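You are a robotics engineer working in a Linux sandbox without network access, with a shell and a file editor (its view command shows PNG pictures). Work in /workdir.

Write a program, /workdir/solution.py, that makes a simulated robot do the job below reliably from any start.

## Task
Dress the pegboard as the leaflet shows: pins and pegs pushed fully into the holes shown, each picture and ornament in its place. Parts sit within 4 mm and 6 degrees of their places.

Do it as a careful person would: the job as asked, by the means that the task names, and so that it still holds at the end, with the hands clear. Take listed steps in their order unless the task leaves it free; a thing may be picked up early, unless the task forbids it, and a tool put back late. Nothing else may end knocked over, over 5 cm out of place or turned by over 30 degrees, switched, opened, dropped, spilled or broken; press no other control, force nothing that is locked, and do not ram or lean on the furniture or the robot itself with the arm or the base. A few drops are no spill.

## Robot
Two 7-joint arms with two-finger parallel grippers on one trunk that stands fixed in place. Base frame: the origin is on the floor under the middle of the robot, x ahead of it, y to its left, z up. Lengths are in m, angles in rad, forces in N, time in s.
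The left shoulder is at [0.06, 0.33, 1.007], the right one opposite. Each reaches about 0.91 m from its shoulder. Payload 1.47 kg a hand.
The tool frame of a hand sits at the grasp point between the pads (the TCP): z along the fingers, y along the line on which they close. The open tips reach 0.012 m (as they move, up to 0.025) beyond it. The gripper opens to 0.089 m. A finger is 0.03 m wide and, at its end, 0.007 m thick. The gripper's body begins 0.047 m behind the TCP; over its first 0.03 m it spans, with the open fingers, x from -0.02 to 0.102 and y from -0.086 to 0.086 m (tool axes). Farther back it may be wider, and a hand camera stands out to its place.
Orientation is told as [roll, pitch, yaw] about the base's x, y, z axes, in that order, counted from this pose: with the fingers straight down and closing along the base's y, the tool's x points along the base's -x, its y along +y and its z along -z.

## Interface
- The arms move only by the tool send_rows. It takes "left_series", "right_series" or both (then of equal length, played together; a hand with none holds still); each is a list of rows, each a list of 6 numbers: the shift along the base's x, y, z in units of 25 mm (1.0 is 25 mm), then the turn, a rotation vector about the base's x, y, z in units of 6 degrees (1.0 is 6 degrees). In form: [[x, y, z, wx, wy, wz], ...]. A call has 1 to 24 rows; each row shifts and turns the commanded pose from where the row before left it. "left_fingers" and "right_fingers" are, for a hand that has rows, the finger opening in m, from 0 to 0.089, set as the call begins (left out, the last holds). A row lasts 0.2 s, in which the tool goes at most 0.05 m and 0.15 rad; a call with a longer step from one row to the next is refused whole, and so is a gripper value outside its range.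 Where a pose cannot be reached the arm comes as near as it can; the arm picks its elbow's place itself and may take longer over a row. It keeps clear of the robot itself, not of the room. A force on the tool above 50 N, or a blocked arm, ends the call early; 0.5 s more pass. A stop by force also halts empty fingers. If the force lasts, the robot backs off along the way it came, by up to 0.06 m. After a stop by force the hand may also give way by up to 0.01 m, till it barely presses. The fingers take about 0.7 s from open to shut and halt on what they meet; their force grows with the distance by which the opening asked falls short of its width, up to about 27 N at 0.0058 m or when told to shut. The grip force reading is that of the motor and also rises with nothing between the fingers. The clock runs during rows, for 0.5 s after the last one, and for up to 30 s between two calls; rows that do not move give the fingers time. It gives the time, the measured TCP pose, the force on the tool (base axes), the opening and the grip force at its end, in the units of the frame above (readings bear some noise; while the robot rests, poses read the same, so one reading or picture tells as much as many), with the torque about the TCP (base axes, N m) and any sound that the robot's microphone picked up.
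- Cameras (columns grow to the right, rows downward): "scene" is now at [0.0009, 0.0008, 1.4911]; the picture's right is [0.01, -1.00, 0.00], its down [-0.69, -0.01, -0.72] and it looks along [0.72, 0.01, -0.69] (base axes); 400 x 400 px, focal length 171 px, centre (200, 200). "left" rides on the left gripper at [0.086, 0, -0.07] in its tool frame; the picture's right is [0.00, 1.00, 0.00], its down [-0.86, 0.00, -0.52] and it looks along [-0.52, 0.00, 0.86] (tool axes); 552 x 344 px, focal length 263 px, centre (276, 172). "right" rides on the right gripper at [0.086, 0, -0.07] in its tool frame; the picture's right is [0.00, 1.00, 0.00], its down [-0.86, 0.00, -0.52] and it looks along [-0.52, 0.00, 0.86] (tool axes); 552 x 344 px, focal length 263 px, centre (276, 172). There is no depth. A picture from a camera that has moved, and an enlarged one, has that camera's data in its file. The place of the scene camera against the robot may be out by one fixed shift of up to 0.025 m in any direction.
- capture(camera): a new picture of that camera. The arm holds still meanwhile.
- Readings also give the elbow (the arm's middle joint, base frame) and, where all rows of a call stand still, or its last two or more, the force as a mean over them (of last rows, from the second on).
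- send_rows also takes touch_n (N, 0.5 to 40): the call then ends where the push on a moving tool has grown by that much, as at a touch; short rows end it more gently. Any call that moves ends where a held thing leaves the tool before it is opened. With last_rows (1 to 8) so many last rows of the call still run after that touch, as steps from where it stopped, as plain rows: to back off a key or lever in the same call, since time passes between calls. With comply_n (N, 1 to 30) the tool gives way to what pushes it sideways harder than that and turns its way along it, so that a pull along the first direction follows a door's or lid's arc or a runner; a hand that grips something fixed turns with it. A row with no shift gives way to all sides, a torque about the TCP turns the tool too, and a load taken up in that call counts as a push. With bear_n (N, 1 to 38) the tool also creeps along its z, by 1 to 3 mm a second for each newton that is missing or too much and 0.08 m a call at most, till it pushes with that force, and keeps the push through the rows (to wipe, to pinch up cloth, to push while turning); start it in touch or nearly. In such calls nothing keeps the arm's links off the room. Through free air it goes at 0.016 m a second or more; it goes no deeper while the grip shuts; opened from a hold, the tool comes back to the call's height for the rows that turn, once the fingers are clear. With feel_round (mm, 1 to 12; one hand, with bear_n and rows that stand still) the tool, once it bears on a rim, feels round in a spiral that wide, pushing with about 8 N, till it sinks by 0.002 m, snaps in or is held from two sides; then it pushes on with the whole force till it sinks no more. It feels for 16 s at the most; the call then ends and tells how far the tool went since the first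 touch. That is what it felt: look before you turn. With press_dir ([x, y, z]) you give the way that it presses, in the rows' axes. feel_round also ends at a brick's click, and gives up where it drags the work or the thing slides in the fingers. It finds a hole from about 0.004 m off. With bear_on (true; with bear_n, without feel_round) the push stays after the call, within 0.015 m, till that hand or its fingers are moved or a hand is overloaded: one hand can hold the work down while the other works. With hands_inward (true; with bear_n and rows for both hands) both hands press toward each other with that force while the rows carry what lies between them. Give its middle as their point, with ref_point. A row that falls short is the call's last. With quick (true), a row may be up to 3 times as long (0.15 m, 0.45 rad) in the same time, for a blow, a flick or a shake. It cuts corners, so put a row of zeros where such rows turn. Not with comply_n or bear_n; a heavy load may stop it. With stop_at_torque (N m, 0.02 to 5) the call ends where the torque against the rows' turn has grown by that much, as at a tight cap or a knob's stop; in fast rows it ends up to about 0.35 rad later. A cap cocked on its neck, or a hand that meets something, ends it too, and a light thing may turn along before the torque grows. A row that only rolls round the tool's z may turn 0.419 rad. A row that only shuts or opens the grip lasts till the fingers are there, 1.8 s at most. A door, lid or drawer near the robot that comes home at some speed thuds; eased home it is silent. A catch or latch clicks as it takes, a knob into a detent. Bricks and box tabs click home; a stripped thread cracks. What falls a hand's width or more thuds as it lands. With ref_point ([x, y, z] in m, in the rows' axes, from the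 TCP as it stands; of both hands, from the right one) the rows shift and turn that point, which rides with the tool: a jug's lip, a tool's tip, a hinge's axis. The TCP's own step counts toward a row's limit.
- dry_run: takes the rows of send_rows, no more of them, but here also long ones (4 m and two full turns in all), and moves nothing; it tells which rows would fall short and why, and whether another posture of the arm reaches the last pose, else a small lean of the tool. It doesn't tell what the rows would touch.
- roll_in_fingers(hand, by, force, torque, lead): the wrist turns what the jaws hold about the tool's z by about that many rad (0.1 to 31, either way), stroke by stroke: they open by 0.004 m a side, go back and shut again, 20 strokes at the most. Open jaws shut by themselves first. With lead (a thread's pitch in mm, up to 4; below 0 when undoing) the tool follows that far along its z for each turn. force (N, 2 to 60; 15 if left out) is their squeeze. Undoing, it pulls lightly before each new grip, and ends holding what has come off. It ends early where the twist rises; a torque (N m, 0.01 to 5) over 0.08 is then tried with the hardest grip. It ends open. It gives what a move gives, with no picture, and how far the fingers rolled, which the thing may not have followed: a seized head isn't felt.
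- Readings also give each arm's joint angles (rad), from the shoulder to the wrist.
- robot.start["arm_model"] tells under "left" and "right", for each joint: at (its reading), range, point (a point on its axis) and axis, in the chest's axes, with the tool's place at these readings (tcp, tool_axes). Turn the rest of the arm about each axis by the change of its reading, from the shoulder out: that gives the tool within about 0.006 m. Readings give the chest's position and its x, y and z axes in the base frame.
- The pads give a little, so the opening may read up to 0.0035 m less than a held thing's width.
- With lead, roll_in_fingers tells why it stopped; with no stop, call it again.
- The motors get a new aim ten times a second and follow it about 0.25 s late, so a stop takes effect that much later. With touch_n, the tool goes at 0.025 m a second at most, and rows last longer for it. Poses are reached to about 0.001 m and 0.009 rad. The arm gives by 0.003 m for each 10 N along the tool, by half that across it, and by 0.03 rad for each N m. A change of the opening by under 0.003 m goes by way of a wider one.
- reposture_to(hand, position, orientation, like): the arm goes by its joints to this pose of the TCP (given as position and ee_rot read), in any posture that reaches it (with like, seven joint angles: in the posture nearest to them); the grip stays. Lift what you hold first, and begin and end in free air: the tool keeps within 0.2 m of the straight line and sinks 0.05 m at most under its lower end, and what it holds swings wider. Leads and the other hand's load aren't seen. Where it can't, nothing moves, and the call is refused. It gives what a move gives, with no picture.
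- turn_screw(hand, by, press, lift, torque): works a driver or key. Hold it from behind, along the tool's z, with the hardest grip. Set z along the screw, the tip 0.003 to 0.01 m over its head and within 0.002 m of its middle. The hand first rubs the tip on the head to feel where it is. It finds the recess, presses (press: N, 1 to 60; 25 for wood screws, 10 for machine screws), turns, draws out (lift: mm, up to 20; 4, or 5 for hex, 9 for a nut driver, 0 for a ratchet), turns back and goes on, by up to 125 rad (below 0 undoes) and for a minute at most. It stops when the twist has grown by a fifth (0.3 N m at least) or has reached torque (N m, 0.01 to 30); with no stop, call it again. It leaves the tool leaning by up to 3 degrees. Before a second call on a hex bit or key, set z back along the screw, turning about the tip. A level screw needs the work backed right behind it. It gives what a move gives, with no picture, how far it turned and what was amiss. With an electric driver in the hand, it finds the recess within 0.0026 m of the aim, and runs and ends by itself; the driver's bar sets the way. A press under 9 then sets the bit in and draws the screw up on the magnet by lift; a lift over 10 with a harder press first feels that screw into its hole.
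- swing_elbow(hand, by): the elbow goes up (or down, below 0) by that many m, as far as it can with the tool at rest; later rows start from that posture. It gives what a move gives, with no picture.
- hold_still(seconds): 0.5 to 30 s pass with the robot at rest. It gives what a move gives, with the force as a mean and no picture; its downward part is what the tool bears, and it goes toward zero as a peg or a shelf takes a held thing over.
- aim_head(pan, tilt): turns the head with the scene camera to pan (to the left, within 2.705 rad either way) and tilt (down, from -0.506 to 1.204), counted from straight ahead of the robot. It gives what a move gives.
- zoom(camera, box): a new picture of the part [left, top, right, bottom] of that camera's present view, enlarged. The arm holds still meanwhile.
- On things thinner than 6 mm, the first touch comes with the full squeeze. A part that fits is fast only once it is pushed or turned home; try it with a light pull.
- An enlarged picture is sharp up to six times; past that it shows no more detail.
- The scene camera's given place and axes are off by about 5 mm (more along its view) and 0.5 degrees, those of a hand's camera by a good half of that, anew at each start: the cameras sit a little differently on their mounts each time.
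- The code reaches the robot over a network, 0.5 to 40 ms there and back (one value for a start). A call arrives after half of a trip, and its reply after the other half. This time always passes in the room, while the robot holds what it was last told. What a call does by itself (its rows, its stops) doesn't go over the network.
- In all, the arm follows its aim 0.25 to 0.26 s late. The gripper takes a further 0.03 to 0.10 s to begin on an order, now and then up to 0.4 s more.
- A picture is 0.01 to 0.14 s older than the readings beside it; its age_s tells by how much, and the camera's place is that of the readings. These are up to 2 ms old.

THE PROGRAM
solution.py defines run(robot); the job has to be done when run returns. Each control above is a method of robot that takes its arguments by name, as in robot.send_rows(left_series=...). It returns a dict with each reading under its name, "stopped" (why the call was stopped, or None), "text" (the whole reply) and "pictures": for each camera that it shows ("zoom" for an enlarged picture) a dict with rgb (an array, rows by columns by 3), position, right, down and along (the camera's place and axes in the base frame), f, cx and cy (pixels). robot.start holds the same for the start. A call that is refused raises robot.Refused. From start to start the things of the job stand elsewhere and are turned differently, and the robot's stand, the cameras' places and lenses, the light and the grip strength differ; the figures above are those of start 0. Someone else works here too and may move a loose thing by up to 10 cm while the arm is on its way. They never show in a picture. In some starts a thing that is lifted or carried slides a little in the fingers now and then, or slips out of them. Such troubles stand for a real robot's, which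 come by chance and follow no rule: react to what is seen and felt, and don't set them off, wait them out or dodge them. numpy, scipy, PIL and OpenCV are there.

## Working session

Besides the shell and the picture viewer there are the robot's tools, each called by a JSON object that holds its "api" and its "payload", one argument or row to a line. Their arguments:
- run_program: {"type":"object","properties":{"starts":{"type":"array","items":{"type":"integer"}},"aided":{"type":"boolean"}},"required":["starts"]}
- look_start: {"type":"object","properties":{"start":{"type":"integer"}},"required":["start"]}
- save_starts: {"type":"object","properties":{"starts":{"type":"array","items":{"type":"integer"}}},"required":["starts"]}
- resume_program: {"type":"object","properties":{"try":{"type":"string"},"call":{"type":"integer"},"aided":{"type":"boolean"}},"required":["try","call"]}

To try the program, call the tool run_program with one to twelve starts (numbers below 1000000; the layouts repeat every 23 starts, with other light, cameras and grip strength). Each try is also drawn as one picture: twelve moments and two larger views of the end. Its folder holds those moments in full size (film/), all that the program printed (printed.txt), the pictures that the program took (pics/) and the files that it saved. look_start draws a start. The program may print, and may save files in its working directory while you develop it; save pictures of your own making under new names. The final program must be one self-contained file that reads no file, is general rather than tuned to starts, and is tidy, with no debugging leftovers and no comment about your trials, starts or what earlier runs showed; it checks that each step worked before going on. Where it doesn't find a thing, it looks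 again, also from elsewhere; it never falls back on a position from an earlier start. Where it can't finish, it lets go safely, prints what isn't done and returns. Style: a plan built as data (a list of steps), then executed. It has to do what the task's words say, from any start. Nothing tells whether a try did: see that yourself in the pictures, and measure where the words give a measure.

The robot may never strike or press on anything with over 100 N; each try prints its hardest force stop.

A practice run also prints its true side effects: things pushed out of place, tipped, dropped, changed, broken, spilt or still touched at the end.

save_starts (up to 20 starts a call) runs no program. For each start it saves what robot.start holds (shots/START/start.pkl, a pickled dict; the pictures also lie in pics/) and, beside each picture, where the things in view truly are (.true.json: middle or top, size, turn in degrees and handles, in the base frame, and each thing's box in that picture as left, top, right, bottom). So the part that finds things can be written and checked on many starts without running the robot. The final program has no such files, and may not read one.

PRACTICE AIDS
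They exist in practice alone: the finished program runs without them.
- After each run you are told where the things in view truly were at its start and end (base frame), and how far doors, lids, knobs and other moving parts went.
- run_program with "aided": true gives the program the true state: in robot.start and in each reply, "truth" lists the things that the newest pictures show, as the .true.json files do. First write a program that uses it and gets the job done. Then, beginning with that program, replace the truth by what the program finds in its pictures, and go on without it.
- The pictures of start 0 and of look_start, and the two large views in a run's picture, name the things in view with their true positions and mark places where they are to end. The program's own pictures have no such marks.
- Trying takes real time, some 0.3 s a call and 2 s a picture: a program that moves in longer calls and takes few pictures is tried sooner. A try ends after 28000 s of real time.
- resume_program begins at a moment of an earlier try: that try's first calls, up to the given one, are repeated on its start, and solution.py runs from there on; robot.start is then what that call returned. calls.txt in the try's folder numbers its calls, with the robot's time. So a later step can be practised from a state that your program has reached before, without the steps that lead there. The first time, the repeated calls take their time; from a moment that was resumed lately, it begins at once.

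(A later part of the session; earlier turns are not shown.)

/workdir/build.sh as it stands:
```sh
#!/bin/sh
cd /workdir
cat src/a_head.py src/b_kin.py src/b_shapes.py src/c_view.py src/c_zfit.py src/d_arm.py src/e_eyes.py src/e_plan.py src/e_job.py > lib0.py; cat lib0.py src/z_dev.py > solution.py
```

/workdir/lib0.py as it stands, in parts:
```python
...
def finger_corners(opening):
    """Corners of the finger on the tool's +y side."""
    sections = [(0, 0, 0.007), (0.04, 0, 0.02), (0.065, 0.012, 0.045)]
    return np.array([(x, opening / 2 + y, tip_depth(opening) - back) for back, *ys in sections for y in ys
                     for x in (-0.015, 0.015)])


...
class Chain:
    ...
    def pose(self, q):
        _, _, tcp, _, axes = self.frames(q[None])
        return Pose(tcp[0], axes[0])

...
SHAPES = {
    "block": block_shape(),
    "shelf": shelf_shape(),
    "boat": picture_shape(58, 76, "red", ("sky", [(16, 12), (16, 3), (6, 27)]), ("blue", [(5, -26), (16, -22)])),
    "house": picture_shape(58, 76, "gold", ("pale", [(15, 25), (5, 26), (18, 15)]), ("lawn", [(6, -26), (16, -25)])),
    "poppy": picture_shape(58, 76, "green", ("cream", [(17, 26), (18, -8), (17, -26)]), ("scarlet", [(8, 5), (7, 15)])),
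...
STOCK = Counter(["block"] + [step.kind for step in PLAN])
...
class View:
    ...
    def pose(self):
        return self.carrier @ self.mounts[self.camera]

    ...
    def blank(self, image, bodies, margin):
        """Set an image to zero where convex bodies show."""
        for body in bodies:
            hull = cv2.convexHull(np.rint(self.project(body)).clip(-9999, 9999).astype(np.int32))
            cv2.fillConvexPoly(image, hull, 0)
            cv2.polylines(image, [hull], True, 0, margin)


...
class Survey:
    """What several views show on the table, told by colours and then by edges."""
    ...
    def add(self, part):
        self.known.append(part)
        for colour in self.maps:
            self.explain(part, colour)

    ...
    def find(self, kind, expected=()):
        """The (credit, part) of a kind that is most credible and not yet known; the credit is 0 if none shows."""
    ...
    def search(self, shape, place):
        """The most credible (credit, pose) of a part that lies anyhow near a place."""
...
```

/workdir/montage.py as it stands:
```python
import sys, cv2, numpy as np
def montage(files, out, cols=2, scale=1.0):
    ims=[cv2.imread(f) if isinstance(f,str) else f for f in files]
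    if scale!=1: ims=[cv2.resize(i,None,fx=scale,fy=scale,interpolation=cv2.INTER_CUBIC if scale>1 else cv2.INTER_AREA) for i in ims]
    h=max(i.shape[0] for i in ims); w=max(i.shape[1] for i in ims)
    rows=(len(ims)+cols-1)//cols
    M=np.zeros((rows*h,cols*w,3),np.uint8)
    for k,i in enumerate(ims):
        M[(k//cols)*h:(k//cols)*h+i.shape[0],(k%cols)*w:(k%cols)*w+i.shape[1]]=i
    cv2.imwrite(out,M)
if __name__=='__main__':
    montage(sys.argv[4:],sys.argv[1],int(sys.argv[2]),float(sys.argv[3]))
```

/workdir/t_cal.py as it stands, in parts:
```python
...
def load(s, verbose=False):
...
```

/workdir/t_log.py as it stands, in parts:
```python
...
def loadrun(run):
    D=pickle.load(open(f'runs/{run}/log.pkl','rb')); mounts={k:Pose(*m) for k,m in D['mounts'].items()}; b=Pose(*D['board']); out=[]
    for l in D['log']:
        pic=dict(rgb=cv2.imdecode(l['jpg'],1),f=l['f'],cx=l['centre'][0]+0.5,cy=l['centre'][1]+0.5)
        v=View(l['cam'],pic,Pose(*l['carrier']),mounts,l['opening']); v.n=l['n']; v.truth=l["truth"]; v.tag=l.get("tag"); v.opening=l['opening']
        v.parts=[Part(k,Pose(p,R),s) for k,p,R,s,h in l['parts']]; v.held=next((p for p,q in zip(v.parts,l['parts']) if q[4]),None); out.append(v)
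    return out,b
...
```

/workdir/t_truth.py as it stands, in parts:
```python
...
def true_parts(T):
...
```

```bash
cd /workdir && cat t_sim.py t_plan.py odd.py t_cal.py t_truth.py; sed -n '/^class Survey/,/^def rested/p' v/src_021/c_zfit.py
```

```text
"""Kinematic dry run of the whole job: no pictures, no contact."""
from t_plan import *
import lib0, collections
class Fake:
    Refused=RuntimeError
    def __init__(s,start): s.start=start
class Sim(Job):
    def note(s,*a):
        if a[0] in('shift','drag','meet'): s.tags.append(a[0].upper()+':'+a[1].kind)
    def setq(s,arm,q):
        P=arm.chain.pose(q); r=s.reply
        r[arm.side+'_joint angles']=q; r[arm.side+'_position']=P.p; r[arm.side+'_ee_rot']=to_angles(P.R)
    def call(s,name,**k):
        s.reply=dict(s.reply,stopped=None); s.calls[name]+=1
        if name=='reposture_to':
            arm=s.arms[HANDS.index(k['hand'])]; s.dist+=abs(np.array(k['like'])-arm.q).max(); s.setq(arm,np.array(k['like']))
        for arm in s.arms:
            if arm.side+'_series' in k:
                P=arm.pose; L=[]
                for r in np.array(k[arm.side+'_series'])*([0.025]*3+[np.radians(6)]*3): P=Pose(P.p+r[:3],turn(r[3:])@P.R); L.append(P)
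                t=arm.chain.follow(arm.q,L)
                if t is None: raise Setback('follow failed')
                s.setq(arm,t[-1]); s.reply[arm.side+'_position']=P.p; s.reply[arm.side+'_ee_rot']=to_angles(P.R)
                if arm.side+'_fingers' in k: s.reply[arm.side+'_grip_width']=k[arm.side+'_fingers'] or s.w
            if arm.load: arm.load.pose=arm.pose@arm.grip
        return s.reply
    def picture(s,*a,**k): return None
    def close_ups(s,*a,**k): return None
    def watch(s,arm,p,*a):
        super().watch(arm,p,*a); c=arm.pose@CAMERA_MOUNT
        if unit(p-c.p)@c.R[:,2]<0.98: s.tags.append('NOWATCH')
    def put_down(s,step,put=None):
        part=s.holder()[0].load; super().put_down(step,put)
        part.pose=part.pose.shifted((s.table.p[2]-part.pose(part.shape.vertices)[:,2].min())*Z)
    def survey(s):
        for a in s.arms: a.park()
    def grip(s,arm,part,grasp): s.w=grasp.width; super().grip(arm,part,grasp)
    def hover(s,reach,tool): s.w=0; super().hover(reach,tool)
    def drag(s,part,reach,shift): super().drag(part,reach,shift); part.pose=part.pose.shifted(shift)
    def push_in(s,arm,step): arm.move(arm.pose.shifted(-s.board.R@s.offset(arm.load,step))); return True
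    hang=lay_on=stand=push_in
_r=Arm.route
def route(s,goal,room,over_table):
    t=time.time(); r=_r(s,goal,room,over_table); s.job.rt=max(getattr(s.job,'rt',0),time.time()-t)
    if r is None: s.job.tags.append(f'noroute{over_table:d}')
    elif len(r)>6: s.job.tags.append(f'via{len(r)}')
    return r
Arm.route=route
lib0.fit_edges=lambda shape,pose,*a:(pose,1.0)
def sim(s):
    o=offline(s); j=Sim(Fake(o.robot.start)); j.board=o.board; j.parts=o.parts; j.tags=[]; j.calls=collections.Counter(); j.dist=0; j.w=0
    for a in j.arms: a.park()
    return j
if __name__=='__main__':
  for s in map(int,sys.argv[1:]):
    j=sim(s); t0=time.time()
    for _, stage in itertools.groupby(PLAN, key=lambda step: step.stage):
        stage=list(stage)
        for attempt in range(2):
            for step in stage:
                if any(p.step is step for p in j.parts): continue
                try: j.do(step,attempt==0)
                except Setback as e:
                    j.tags.append(f'[{step.kind}: {e}]')
                    if hasattr(j,'fail'): pickle.dump(j.fail,open(f'v/fail{s}_{len(j.tags)}.pkl','wb')); del j.fail
                    part=next((a.load for a in j.arms if a.load),None) or next(iter(j.loose(step.kind)),None)
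                    if part: part.step=step; part.pose=j.place_of(step)
                    for a in j.arms:
                        a.load=None; j.setq(a,np.array(j.robot.start[a.side+'_joint angles']))
    j.review()
    print(s,f'{time.time()-t0:.0f}s',dict(j.calls),round(j.dist),round(j.rt,1),*j.tags,flush=True)
from t_truth import *
import types
def offline(s):
    st=pickle.load(open(f'shots/{s}/start.pkl','rb')); j=Job(types.SimpleNamespace(start=st))
    V,b,T=load(s); j.board=b; j.parts=true_parts(T)
    cache=f'v/parts{s}.pkl'
    if not os.path.exists(cache):
        import t_sur
        views,b,TP=t_sur.views_of(s); S=Survey(views,j.table)
        for kind in SHAPES:
            for n in range(STOCK[kind]):
                p=S.find(kind,fixtures(b),False)
                if p: S.add(p)
        pickle.dump([(p.kind,p.pose.p,p.pose.R) for p in S.known],open(cache,'wb'))
    j.parts=[Part(k,Pose(p,R)) for k,p,R in pickle.load(open(cache,'rb'))]
    return j
if __name__=='__main__':
  for s in map(int,sys.argv[1:]):
    j=offline(s); line=[]; t0=time.time()
    todo=list(PLAN); deferred=set()
    while todo:
        step=todo.pop(0); tag=''; t1=time.time()
        for _ in range(2):
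            parts=j.loose(step.kind); plan=j.plan_fetch(step,parts)
            if plan: break
            if step not in deferred and any(t.stage==step.stage and t not in deferred for t in todo): plan='defer'; break
            if sh:=j.plan_shift(step,parts): sh[0].pose=sh[2].pose; tag+='SHIFT+'
            elif sh:=j.plan_drag(step,parts): sh[0].pose=sh[0].pose.shifted(sh[2]); tag+=f'DRAG{(sh[2]*1000).round()}+'
            else: break
        if plan=='defer':
            deferred.add(step); todo.insert(sum(t.stage==step.stage for t in todo),step); continue
        if plan is None:
            line.append(step.kind.upper()+'!'); part=next(iter(parts),None)
            if part is None: continue
        else:
            part,p=plan; f=j.plan_fit(p.arm,part,p.grasp,step)
            if not f: tag+='HAND+'
            if len(p.way)>1: tag+='OUT+'
            c=p.grasp.cost+p.cost+(f.cost if f else 0)
            if tag or c>3.5: line.append(f'{tag}{step.kind}:{p.arm.side[0]}{c:.1f}({time.time()-t1:.0f}s)')
        part.step=step; part.pose=j.place_of(step)
    print(s,f'{time.time()-t0:.0f}s',*line,flush=True)
"""Only the odd lines of runs' notes, and the final true offsets."""
import sys,re,pickle,glob,numpy as np
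from lib0 import *
NAMES = {'peg': 'shelf peg', 'shelf': 'oak shelf', 'pin': 'picture pin', 'jar': 'urn'}
def vecs(l): return [np.array(x.split(),float) for x in re.findall(r'\[([-\d\. e+]+)\]',l[l.index(']')+1:])]
def short(l): return re.sub(r' +',' ',l.replace('true-believed','t-b')).replace('[ ','[').replace(' ]',']').replace('. ',' ').strip()[:150]
for run in sorted(sum([glob.glob(f'runs/{a}*') for a in sys.argv[1:]],[])):
    print('==',run); last=None; fits=0; kind=''
    for l in open(run+'/notes.txt'):
        w=l.split()
        if l[0]!='[' or len(w)<3: continue
        v=vecs(l); what=w[2]; odd=False
        if what in('PLAN','SHIFT','BACK','DRAG'): fits=0; kind=w[3]
        if what in('SETBACK','SHIFT','DRAG','BACK','stop','sound','pressed','Traceback','AGAIN'): odd=True; l=l.split('|')[0] if what!='stop' else l[:90]
        elif what=='SURVEY': odd='{}' not in l
        elif what=='fit': fits+=1; odd=fits>1; l=l.split('|')[0]
        elif what=='grip': sh=float(re.search(r'\] ([\d.]+) (true|no)',l)[1]); odd=sh<0.5 or abs(v[0]).max()>3 or (len(v)>2 and abs(v[2]).max()>2)
        elif what in('pick','placed'): sh=float(re.search(r'share ([\d.]+)',l)[1]); odd=sh<0.5 or abs(v[0]).max()>2.6 or (len(v)>1 and abs(v[1]).max()>2.2)
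        elif what=='held': odd=float(w[3])<48
        elif what=='entered': odd=v[0][0]<-17
        elif what=='pushed': odd=v[0][0]<-2.5
        if odd:
            s=short(l); key=s.split('] ',1)[1]
            if key!=last: print(s, kind if what in('grip','held','entered','pushed') else '')
            last=key
    try:
        D=pickle.load(open(run+'/log.pkl','rb')); b=Pose(*D['board']); T=D['log'][-1]['truth']; j=Planner.__new__(Planner); j.board=b; res=[]
        for s in PLAN:
            m=j.place_of(s)(SHAPES[s.kind].middle); c=[np.array(t['centre']) for t in T if NAMES.get(s.kind,s.kind) in t['name']]
            if not c: continue
            d=min((x-m for x in c),key=np.linalg.norm)*1000
            if np.linalg.norm(d[:2])>1.8 or abs(d[2])>2.5: res.append(f'{s.kind}{d.round(1)}')
        print('end offsets:',re.sub(' +',' ',' '.join(res)))
    except Exception as e: print(e)
from lib0 import *
import pickle,time,sys,os
np.set_printoptions(precision=4, suppress=True, linewidth=170)
def load(s, verbose=False):
    D=pickle.load(open(f'runs/012_start{s}/log.pkl','rb')); L=D['log']; mounts={k:Pose(*m) for k,m in D['mounts'].items()}
    V=[(l['tag'],View(l['cam'],l['pic'],Pose(*l['carrier']),mounts)) for l in L]
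    truth=[]
    for l in L:
        for t in l['truth'] or []:
            if not any(u['name']==t['name'] and np.allclose(u['centre'],t['centre'],atol=0.004) for u in truth): truth.append(t)
    cache=f'v/cal{s}.pkl'
    if os.path.exists(cache) and not verbose:
        b,c=pickle.load(open(cache,'rb')); b=Pose(*b); mounts.update({k:Pose(*m) for k,m in c.items()}); return V,b,truth
    v=[v for t,v in V if t=='search'][0]
    b,sc=search_board(v, [(0.72, 0.95), (-0.2, 0.35), (1.0, 1.1), (-0.08, 0.08)], 0.004)
    B=[v for t,v in V if t=='board']; S=[]
    bs,_=search_board(B[0],[(c-0.024,c+0.024) for c in b.p]+[(0,0)],0.002)
    S.append((B[0],*measure_holes(B[0],bs,0.006)))
    bh,sc=search_board(B[1],[(c-0.04,c+0.04) for c in b.p]+[(-0.04,0.04)],0.002)
    for v in B[1:]:
        bv,_=search_board(v,[(c-0.012,c+0.012) for c in bh.p]+[(0,0)],0.002)
        S.append((v,*measure_holes(v,bv,0.005)))
    m0=dict(mounts); b,c,e=calibrate(S,bh,mounts); mounts.update(c)
    pickle.dump(((b.p,b.R),{k:(m.p,m.R) for k,m in c.items()}),open(cache,'wb'))
    if verbose:
        print(s,[len(s[1]) for s in S],b.p,turn_of(b.R)[2].round(4),round(e,2),'rms',np.array([np.sqrt(np.mean((v.project(b(HOLES[i]))-p)**2)).round(2) for v,i,p in S if len(i)]))
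        print('    ',*[f"{k} {((m0[k].inv@c[k]).p*1000).round(1)} {(turn_of((m0[k].inv@c[k]).R)*1000).round(1)}" for k in c], len(truth))
    return V,b,truth
if __name__=='__main__':
    for s in range(12): load(s,True)
from t_cal import *
KIND={'shelf peg':'peg','oak shelf':'shelf','picture pin':'pin','fern':'fern','house':'house','pear':'pear','boat':'boat','poppy':'poppy','vase':'vase','candle':'candle','cactus':'cactus','urn':'jar','peg block':'block'}
def true_parts(T):
    out=[]
    for t in T:
        k=next((v for n,v in KIND.items() if n in t['name']),None)
        if not k: continue
        c=np.array(t['centre']); yaw=np.radians(t['yaw']); sh=SHAPES[k]
        if k in('shelf','block'): P=Pose(c,about(2,yaw+np.pi/2))
        elif not sh.is_round: R=about(2,yaw+np.pi/2)@about(1,np.pi/2); P=Pose(c-0.014*R[:,2],R)
        elif t['tilt']<10: P=Pose((c[0],c[1],t['foot_top_z'][0]))
        else: R=about(2,yaw)@about(0,np.radians(t['tilt'])); P=Pose(c-0.0265*R[:,2],R)
        out.append(Part(k,P))
    return out
class Survey:
    """What several views show on the table, as maps of colours at given heights."""

    MARGIN = 70

    def __init__(self, views, table):
        self.views, self.table = views, table
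        self.tones = [tones(view, table) for view in views]
        self.xs = np.arange(TABLE_FRONT - self.MARGIN * CELL, self.MARGIN * CELL, CELL)
        self.ys = np.arange(-TABLE_SIDE - self.MARGIN * CELL, TABLE_SIDE + self.MARGIN * CELL, CELL)
        self.likeness, self.places, self.layers, self.known = {}, {}, {}, []

    def layer(self, colour, height):
        """The mean likeness to a colour over the views, for each cell at a height."""
        level = round(height / 0.004)
        if level not in self.places:
            cells = self.table(np.stack(np.broadcast_arrays(self.xs[:, None], self.ys, level * 0.004), -1))
            pixels = [view.project(cells).astype(np.float32) for view in self.views]
            self.places[level] = pixels, sum(sample(view.clear, p) for view, p in zip(self.views, pixels))
        if colour not in self.likeness:
            self.likeness[colour] = [likeness(image, colour) * view.clear for image, view in zip(self.tones, self.views)]
            for part in self.known:
                self.explain(part, colour)
        if (colour, level) not in self.layers:
            pixels, count = self.places[level]
            self.layers[colour, level] = sum(map(sample, self.likeness[colour], pixels)) / np.maximum(count, 1)
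        return self.layers[colour, level]

    def explain(self, part, colour):
        """Take a known part out of the maps of a colour that it might be mistaken for."""
        own = [COLOURS[spot.colour][:3] for spot in part.shape.spots if spot.colour in COLOURS]
        if likeness(np.array(own), colour).max() > 0.55:
            for view, image in zip(self.views, self.likeness[colour]):
                view.blank(image, [part.pose(body) for body in part.shape.bodies], 3)
            self.layers = {key: layer for key, layer in self.layers.items() if key[0] != colour}

    def add(self, part):
        self.known.append(part)
        for colour in self.likeness:
            self.explain(part, colour)

    def shown_spots(self, shape, pose):
        """The spots of a part (pose in the table's frame) that show from above, as (layer, row, column, weight)."""
        shown = [spot for spot in shape.spots if spot.facing is None or (pose.R @ spot.facing)[2] > 0.5]
        count = sum(spot.colour in COLOURS for spot in shown)
        for spot in shown:
            x, y, z = pose(spot.point)
            yield (self.layer(spot.colour.removeprefix("not "), max(z, 0)), round(x / CELL), round(y / CELL),
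                   (1 if spot.colour in COLOURS else -0.4) / count)

    def match(self, shape, pose):
        """How well the colours match a part at a pose."""
        local = (self.table.inv @ pose).shifted((-self.xs[0], -self.ys[0], 0))
        return sum(weight * layer[np.clip(i, 0, len(self.xs) - 1), np.clip(j, 0, len(self.ys) - 1)]
                   for layer, i, j, weight in self.shown_spots(shape, local))

    def guesses(self, shape, way, count=3):
        """The poses at which the colours best match a part that lies in a given way."""
        rows, columns = len(self.xs) - 2 * self.MARGIN, len(self.ys) - 2 * self.MARGIN
        poses = [Pose(R=about(2, k * 2 * np.pi / way.turns)) @ way.pose @ Pose(-shape.middle * (shape.is_round and way.turns > 1))
                 for k in range(way.turns)]
        scores = np.array([sum(weight * layer[self.MARGIN + i:, self.MARGIN + j:][:rows, :columns]
                               for layer, i, j, weight in self.shown_spots(shape, pose)) for pose in poses])
        best, found = scores.max(0), []
        while len(found) < count and best.max() > max(0.3, 0.7 * scores.max()):
            i, j = np.unravel_index(best.argmax(), best.shape)
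            found.append(self.table @ poses[scores[:, i, j].argmax()].shifted(
                (self.xs[self.MARGIN + i], self.ys[self.MARGIN + j], 0)))
            best[max(i - 10, 0):i + 11, max(j - 10, 0):j + 11] = 0
        return found

    def find(self, kind, fixtures, anyhow):
        """The most credible part of a kind that is not yet known, or None; `anyhow` it may have toppled."""
        shape, room = SHAPES[kind], Room(fixtures + [solid for part in self.known for solid in part.solids()])
        poses = [part.pose @ Pose(socket * (side, 1, 1)) for part in self.known if part.kind == "block"
                 for socket in SOCKETS.get(kind, ()) for side in (1, -1)]
        for way in shape.rests:
            if way.usual or anyhow:
                for pose in self.guesses(shape, way):
                    poses.append(rested(shape, pose, Room(fixtures)))
                    if way.turns > 1 and len(shape.twins) in (1, 16):
                        middle = pose(shape.middle)
                        poses.append(Pose(middle, about(2, np.pi)) @ poses[-1].shifted(-middle))
        best = (0.25, None)
        for match, pose in sorted(((self.match(shape, pose), pose) for pose in poses), key=lambda pair: -pair[0]):
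            if 0.9 * match > best[0]:
                pose, share = fit_edges(shape, pose, self.views, on_table(shape, pose, 0.005), room)
                credit = max(match, self.match(shape, pose)) * share
                if credit > best[0] and room.distance(pose(shape.middle)) > 0.002:
                    best = credit, Part(kind, pose)
        self.credit = best[0]
        return best[1]


def rested(shape, pose, room):
```

```bash
cd /workdir && cat t_log.py t_chk.py && cat > t_sur.py <<'EOF'
from t_truth import *
from montage import montage
import t_cal
def views_of(s,tags=('table','top')):
    V,b,T=load(s); out=[]
    for tag,v in V:
        if tag in tags:
            if v.camera!='scene':
                for side in (1,-1): v.blank(v.clear,[v.carrier(finger_corners(0.089)*(1,side,1))],2)
            out.append(v)
    return out,b,true_parts(T)
if __name__=='__main__':
  for s in map(int,sys.argv[1:]):
    views,b,TP=views_of(s); t0=time.time()
    S=Survey(views,b,[]); line=[]
    for kind,shape in SHAPES.items():
        for n in range(STOCK[kind]):
            cr,p=S.find(kind)
            if cr<0.2: line.append(f'MISSING {kind} {cr:.2f}'); continue
            S.add(p)
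            c=[t for t in TP if t.kind==kind]; e=min([np.linalg.norm((t.middle-p.middle)) for t in c],default=np.nan)
            line.append(f"{kind if n==0 else ''} {cr:.2f}"+(f"/{e*1000:.1f}" if e>0.0015 and kind!='candle' else '')+('L' if shape.is_round and p.pose.R[2,2]<0.5 else ''))
    for kind in SHAPES:
        cr,p=S.find(kind)
        if cr>0.05: line.append(f'[EXTRA {kind} {cr:.2f}]')
    print(s,f'{time.time()-t0:.0f}s',*line,flush=True)
EOF
./build.sh; export OMP_NUM_THREADS=1; (python t_sur.py 0 1 2 3 4 5 > v/s1.txt 2>&1 &  python t_sur.py 6 7 8 9 10 11 > v/s2.txt 2>&1; wait); cat v/s1.txt v/s2.txt
```

```text
from t_truth import *
from montage import montage
import glob
def loadrun(run):
    D=pickle.load(open(f'runs/{run}/log.pkl','rb')); mounts={k:Pose(*m) for k,m in D['mounts'].items()}; b=Pose(*D['board']); out=[]
    for l in D['log']:
        pic=dict(rgb=cv2.imdecode(l['jpg'],1),f=l['f'],cx=l['centre'][0]+0.5,cy=l['centre'][1]+0.5)
        v=View(l['cam'],pic,Pose(*l['carrier']),mounts,l['opening']); v.n=l['n']; v.truth=l["truth"]; v.tag=l.get("tag"); v.opening=l['opening']
        v.parts=[Part(k,Pose(p,R),s) for k,p,R,s,h in l['parts']]; v.held=next((p for p,q in zip(v.parts,l['parts']) if q[4]),None); out.append(v)
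    return out,b
def overlay(v,b,parts=None,colour=(0,0,255),im=None):
    im=np.ascontiguousarray(v.rgb[:,:,::-1]) if im is None else im
    for p in parts if parts is not None else v.parts:
        if not v.inside(v.project(p.middle),-100) or v.pose.inv(p.middle)[2]<0.02: continue
        room=Room(fixtures(b)+[s for o in v.parts if np.linalg.norm(o.middle-p.middle)>0.012 for s in o.solids()])
        pts,n=outline(p.shape,p.pose,v,room)
        for q in v.project(pts): cv2.circle(im,(int(round(q[0])),int(round(q[1]))),1,colour,-1)
    cv2.putText(im,str(v.n),(3,15),0,0.5,(255,255,0)); return im
if __name__=='__main__':
    V,b=loadrun(sys.argv[1]); ns=list(map(int,sys.argv[4:]))
    if not ns: print([(v.n,v.camera) for v in V])
    else: montage([overlay(v,b) for v in V if v.n in ns],'v/a.png',int(sys.argv[2]),float(sys.argv[3]))
"""Offline: narrow/wide fits on logged view pairs, with right and wrong priors."""
from t_log import *
import lib0
NAMES = {'peg': 'shelf peg', 'shelf': 'oak shelf', 'pin': 'picture pin', 'jar': 'urn'}
def pairs(run):
    V,b=loadrun(run); byn={v.n:v for v in V}; out=[]
    for line in open(f'runs/{run}/notes.txt'):
        w=line.split()
        if len(w)>3 and w[2] in('placed','grip') and line[0]=='[':
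            n=int(w[0][1:])
            if n in byn and n-1 in byn: out.append((w[2],w[3],byn[n-1],byn[n]))
    return out,b
def centre_part(a,c,kind=None):
    best=None
    for p in c.parts:
        if kind and p.kind!=kind: continue
        d=sum(np.linalg.norm(v.project(p.middle)-v.size/2) for v in (a,c))
        if best is None or d<best[0]: best=(d,p)
    return best[1]
def screens(a,c,b,part):
    return Room(fixtures(b)+[s for o in c.parts if o is not part for s in o.solids()]+[s for v in (a,c) for s in finger_solids(v.carrier,v.opening)])
def truth_of(c,part):
    T=[t for t in c.truth if NAMES.get(part.kind,part.kind) in t['name']]
    return min((np.array(t['centre']) for t in T),key=lambda t:np.linalg.norm(t-part.middle)) if T else None
if __name__=='__main__':
  np.set_printoptions(precision=1,suppress=True)
  for run in sys.argv[1:]:
    P,b=pairs(run)
    for what,kind,a,c in P:
        if what!='placed': continue
        part=centre_part(a,c,kind); t=truth_of(c,part)
        if t is None: continue
        step=next(s for s in PLAN if s.kind==kind); ch=CHECKS[step.action]; axes=b.R.T
        ways=freedom(np.diag(ch.shifts)@axes,np.diag(ch.turns)@axes); ways=ways[ways.any(1)]; room=screens(a,c,b,part)
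        good=part.pose.shifted(t-part.middle); res=[]
        pw,sw=fit_edges(part.shape,good,[a,c],ways,room)
        nar=freedom(0.001*axes,0.02*axes)
        pn,sn=fit_edges(part.shape,good,[a,c],nar,room)
        for off in (0.004*X,0.004*Y,-0.004*Y,0.04*Z):
            p2,s2=fit_edges(part.shape,good.shifted(off),[a,c],nar,room); res.append(round(s2,2))
        print(c.n,kind,'wide',(pw(part.shape.middle)-t)*1000,round(sw,2),'narrow',(pn(part.shape.middle)-t)*1000,round(sn,2),'wrong',*res)
0 22s block 0.80 shelf 0.81  0.73 boat 0.50 house 0.55 poppy 0.45 fern 0.56 pear 0.56 vase 0.58 candle 0.65 cactus 0.64 jar 0.75 peg 0.60  0.59  0.55  0.53 pin 0.58  0.57  0.55  0.53  0.44 [EXTRA fern 0.08] [EXTRA cactus 0.06] [EXTRA jar 0.09] [EXTRA peg 0.18] [EXTRA pin 0.08]
1 25s block 0.76 shelf 0.78  0.76 boat 0.53 house 0.57 poppy 0.46 fern 0.57 pear 0.50 vase 0.51 candle 0.53 cactus 0.70 jar 0.61 peg 0.59  0.57  0.55  0.53 pin 0.58  0.57  0.52  0.51  0.43 [EXTRA poppy 0.05] [EXTRA pear 0.11] [EXTRA candle 0.18] [EXTRA cactus 0.06] [EXTRA jar 0.08] [EXTRA peg 0.15] [EXTRA pin 0.07]
2 24s block 0.80 shelf 0.85  0.71 boat 0.53 house 0.57 poppy 0.42 fern 0.59 pear 0.54 vase 0.53 candle 0.66 cactus 0.66 jar 0.67 peg 0.59  0.54  0.52  0.45 pin 0.57  0.44  0.44  0.34/2.4L  0.31/2.0L [EXTRA fern 0.08] [EXTRA candle 0.10] [EXTRA cactus 0.06] [EXTRA jar 0.09] [EXTRA peg 0.14] [EXTRA pin 0.15]
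3 27s block 0.75 shelf 0.77  0.76 boat 0.48 house 0.54 poppy 0.43 fern 0.52 pear 0.52 vase 0.57 candle 0.53 cactus 0.58 jar 0.58 peg 0.63  0.63  0.61  0.60 pin 0.64  0.62  0.56  0.56  0.56 [EXTRA poppy 0.06] [EXTRA fern 0.10] [EXTRA candle 0.10] [EXTRA cactus 0.12] [EXTRA jar 0.10] [EXTRA peg 0.18] [EXTRA pin 0.17]
4 19s block 0.80 shelf 0.83  0.73 boat 0.57 house 0.57 poppy 0.47 fern 0.57 pear 0.57 vase 0.55 candle 0.62 cactus 0.57 jar 0.71 peg 0.58  0.58  0.57  0.56 pin 0.61  0.59  0.59  0.58  0.43 [EXTRA fern 0.09] [EXTRA candle 0.10] [EXTRA cactus 0.08] [EXTRA jar 0.06] [EXTRA peg 0.16] [EXTRA pin 0.08]
5 22s block 0.77 shelf 0.79  0.73 boat 0.50 house 0.57 poppy 0.45 fern 0.53 pear 0.53 vase 0.60 candle 0.65 cactus 0.57 jar 0.70 peg 0.57  0.56  0.53  0.51 pin 0.60  0.58  0.57  0.52  0.42 [EXTRA poppy 0.06] [EXTRA fern 0.08] [EXTRA candle 0.09] [EXTRA cactus 0.07] [EXTRA jar 0.10] [EXTRA peg 0.28] [EXTRA pin 0.10]
6 23s block 0.79 shelf 0.80  0.70 boat 0.52 house 0.53 poppy 0.41 fern 0.56 pear 0.50 vase 0.57 candle 0.61 MISSING cactus 0.09 jar 0.68 peg 0.66  0.64  0.61  0.60 pin 0.59  0.58  0.58  0.55  0.51 [EXTRA fern 0.06] [EXTRA candle 0.11] [EXTRA cactus 0.09] [EXTRA jar 0.09] [EXTRA peg 0.16] [EXTRA pin 0.09]
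7 26s block 0.77 shelf 0.74  0.73 boat 0.49 house 0.56 poppy 0.45 fern 0.54 pear 0.53 vase 0.57 candle 0.56 cactus 0.62 jar 0.68 peg 0.58  0.56  0.56  0.55 pin 0.49  0.50  0.49  0.49  0.42 [EXTRA fern 0.08] [EXTRA candle 0.12] [EXTRA cactus 0.11] [EXTRA jar 0.11] [EXTRA peg 0.15] [EXTRA pin 0.07]
8 26s block 0.72 shelf 0.79  0.71 boat 0.51 house 0.51 poppy 0.40 fern 0.55 pear 0.50 vase 0.60 candle 0.57 cactus 0.57 jar 0.73 peg 0.60  0.59  0.57  0.57 pin 0.57  0.57  0.56  0.54  0.50 [EXTRA poppy 0.06] [EXTRA fern 0.08] [EXTRA candle 0.12] [EXTRA cactus 0.08] [EXTRA jar 0.08] [EXTRA peg 0.13] [EXTRA pin 0.24]
9 25s block 0.76 shelf 0.77  0.74 boat 0.46 house 0.59 poppy 0.44 fern 0.54 pear 0.53 vase 0.58 candle 0.65 cactus 0.68 jar 0.73 peg 0.62  0.61  0.61  0.58 pin 0.59  0.59  0.61  0.58  0.57 [EXTRA poppy 0.07] [EXTRA fern 0.09] [EXTRA candle 0.10] [EXTRA cactus 0.06] [EXTRA jar 0.12] [EXTRA peg 0.27] [EXTRA pin 0.07]
10 21s block 0.82 shelf 0.82  0.77 boat 0.53 house 0.54 poppy 0.47 fern 0.57 pear 0.52 vase 0.62 candle 0.61 cactus 0.58 jar 0.63/1.5 peg 0.63  0.61  0.60  0.59 pin 0.60  0.59  0.57  0.56  0.50 [EXTRA poppy 0.06] [EXTRA fern 0.09] [EXTRA cactus 0.09] [EXTRA jar 0.12] [EXTRA peg 0.22] [EXTRA pin 0.10]
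11 25s block 0.73 shelf 0.80  0.68 boat 0.45 house 0.53 poppy 0.37 fern 0.50 pear 0.47 vase 0.59 candle 0.42 cactus 0.67 jar 0.71 peg 0.50  0.50  0.49  0.49 pin 0.53  0.55  0.51  0.46  0.32L [EXTRA fern 0.10] [EXTRA candle 0.10] [EXTRA cactus 0.05] [EXTRA jar 0.10] [EXTRA peg 0.16] [EXTRA pin 0.13]
```

```bash
cd /workdir && cat > t_odd2.py <<'EOF'
"""Offline: credits of wrong kinds on the close views of dropped parts."""
from t_log import *
import time
np.set_printoptions(precision=1,suppress=True)
for run in sys.argv[1:]:
    V,b=loadrun(run); C=[v for v in V if isinstance(v.tag,tuple)]
    for i in range(0,len(C)-3,4):
        vs=C[i:i+4]; _,kind,t=vs[0].tag; line=[]; t0=time.time()
        for k in SHAPES:
            if k=='block': continue
            S=Survey(vs,b,[],True); c,P=S.search(SHAPES[k],np.array(t['centre'])+(0.006,-0.006,0.004))
            if c>0.12 or k==kind: line.append(f"{k.upper() if k==kind else k} {c:.2f}")
        print(run[-2:],vs[0].n,*line,f'{time.time()-t0:.0f}s',flush=True)
EOF
export OMP_NUM_THREADS=1; (python t_odd2.py 022_start24 022_start33 > v/s1.txt 2>&1 &  python t_odd2.py 022_start27 > v/s2.txt 2>&1; wait); cat v/s1.txt v/s2.txt
```

```text
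24 238 shelf 0.31 pear 0.20 candle 0.25 PEG 0.38 pin 0.59 30s
33 249 shelf 0.31 fern 0.13 pear 0.13 candle 0.18 cactus 0.20 PEG 0.39 pin 0.22 30s
33 259 SHELF 0.51 house 0.17 candle 0.17 jar 0.12 peg 0.17 pin 0.15 32s
33 271 shelf 0.44 FERN 0.25 pear 0.14 candle 0.17 cactus 0.14 peg 0.21 pin 0.20 26s
33 284 shelf 0.16 house 0.19 peg 0.48 PIN 0.44 26s
33 296 shelf 0.16 house 0.20 fern 0.17 PEAR 0.52 candle 0.19 jar 0.13 peg 0.22 pin 0.21 29s
33 306 shelf 0.15 house 0.14 peg 0.21 PIN 0.59 25s
27 242 candle 0.26 PEG 0.48 pin 0.64 32s
27 252 shelf 0.36 PEG 0.49 pin 0.14 30s
27 262 SHELF 0.69 house 0.14 peg 0.13 34s
27 273 FERN 0.43 pear 0.16 jar 0.52 peg 0.29 pin 0.20 32s
27 285 shelf 0.46 PIN 0.21 26s
27 296 boat 0.20 POPPY 0.37 fern 0.21 pear 0.17 vase 0.65 pin 0.12 27s
```

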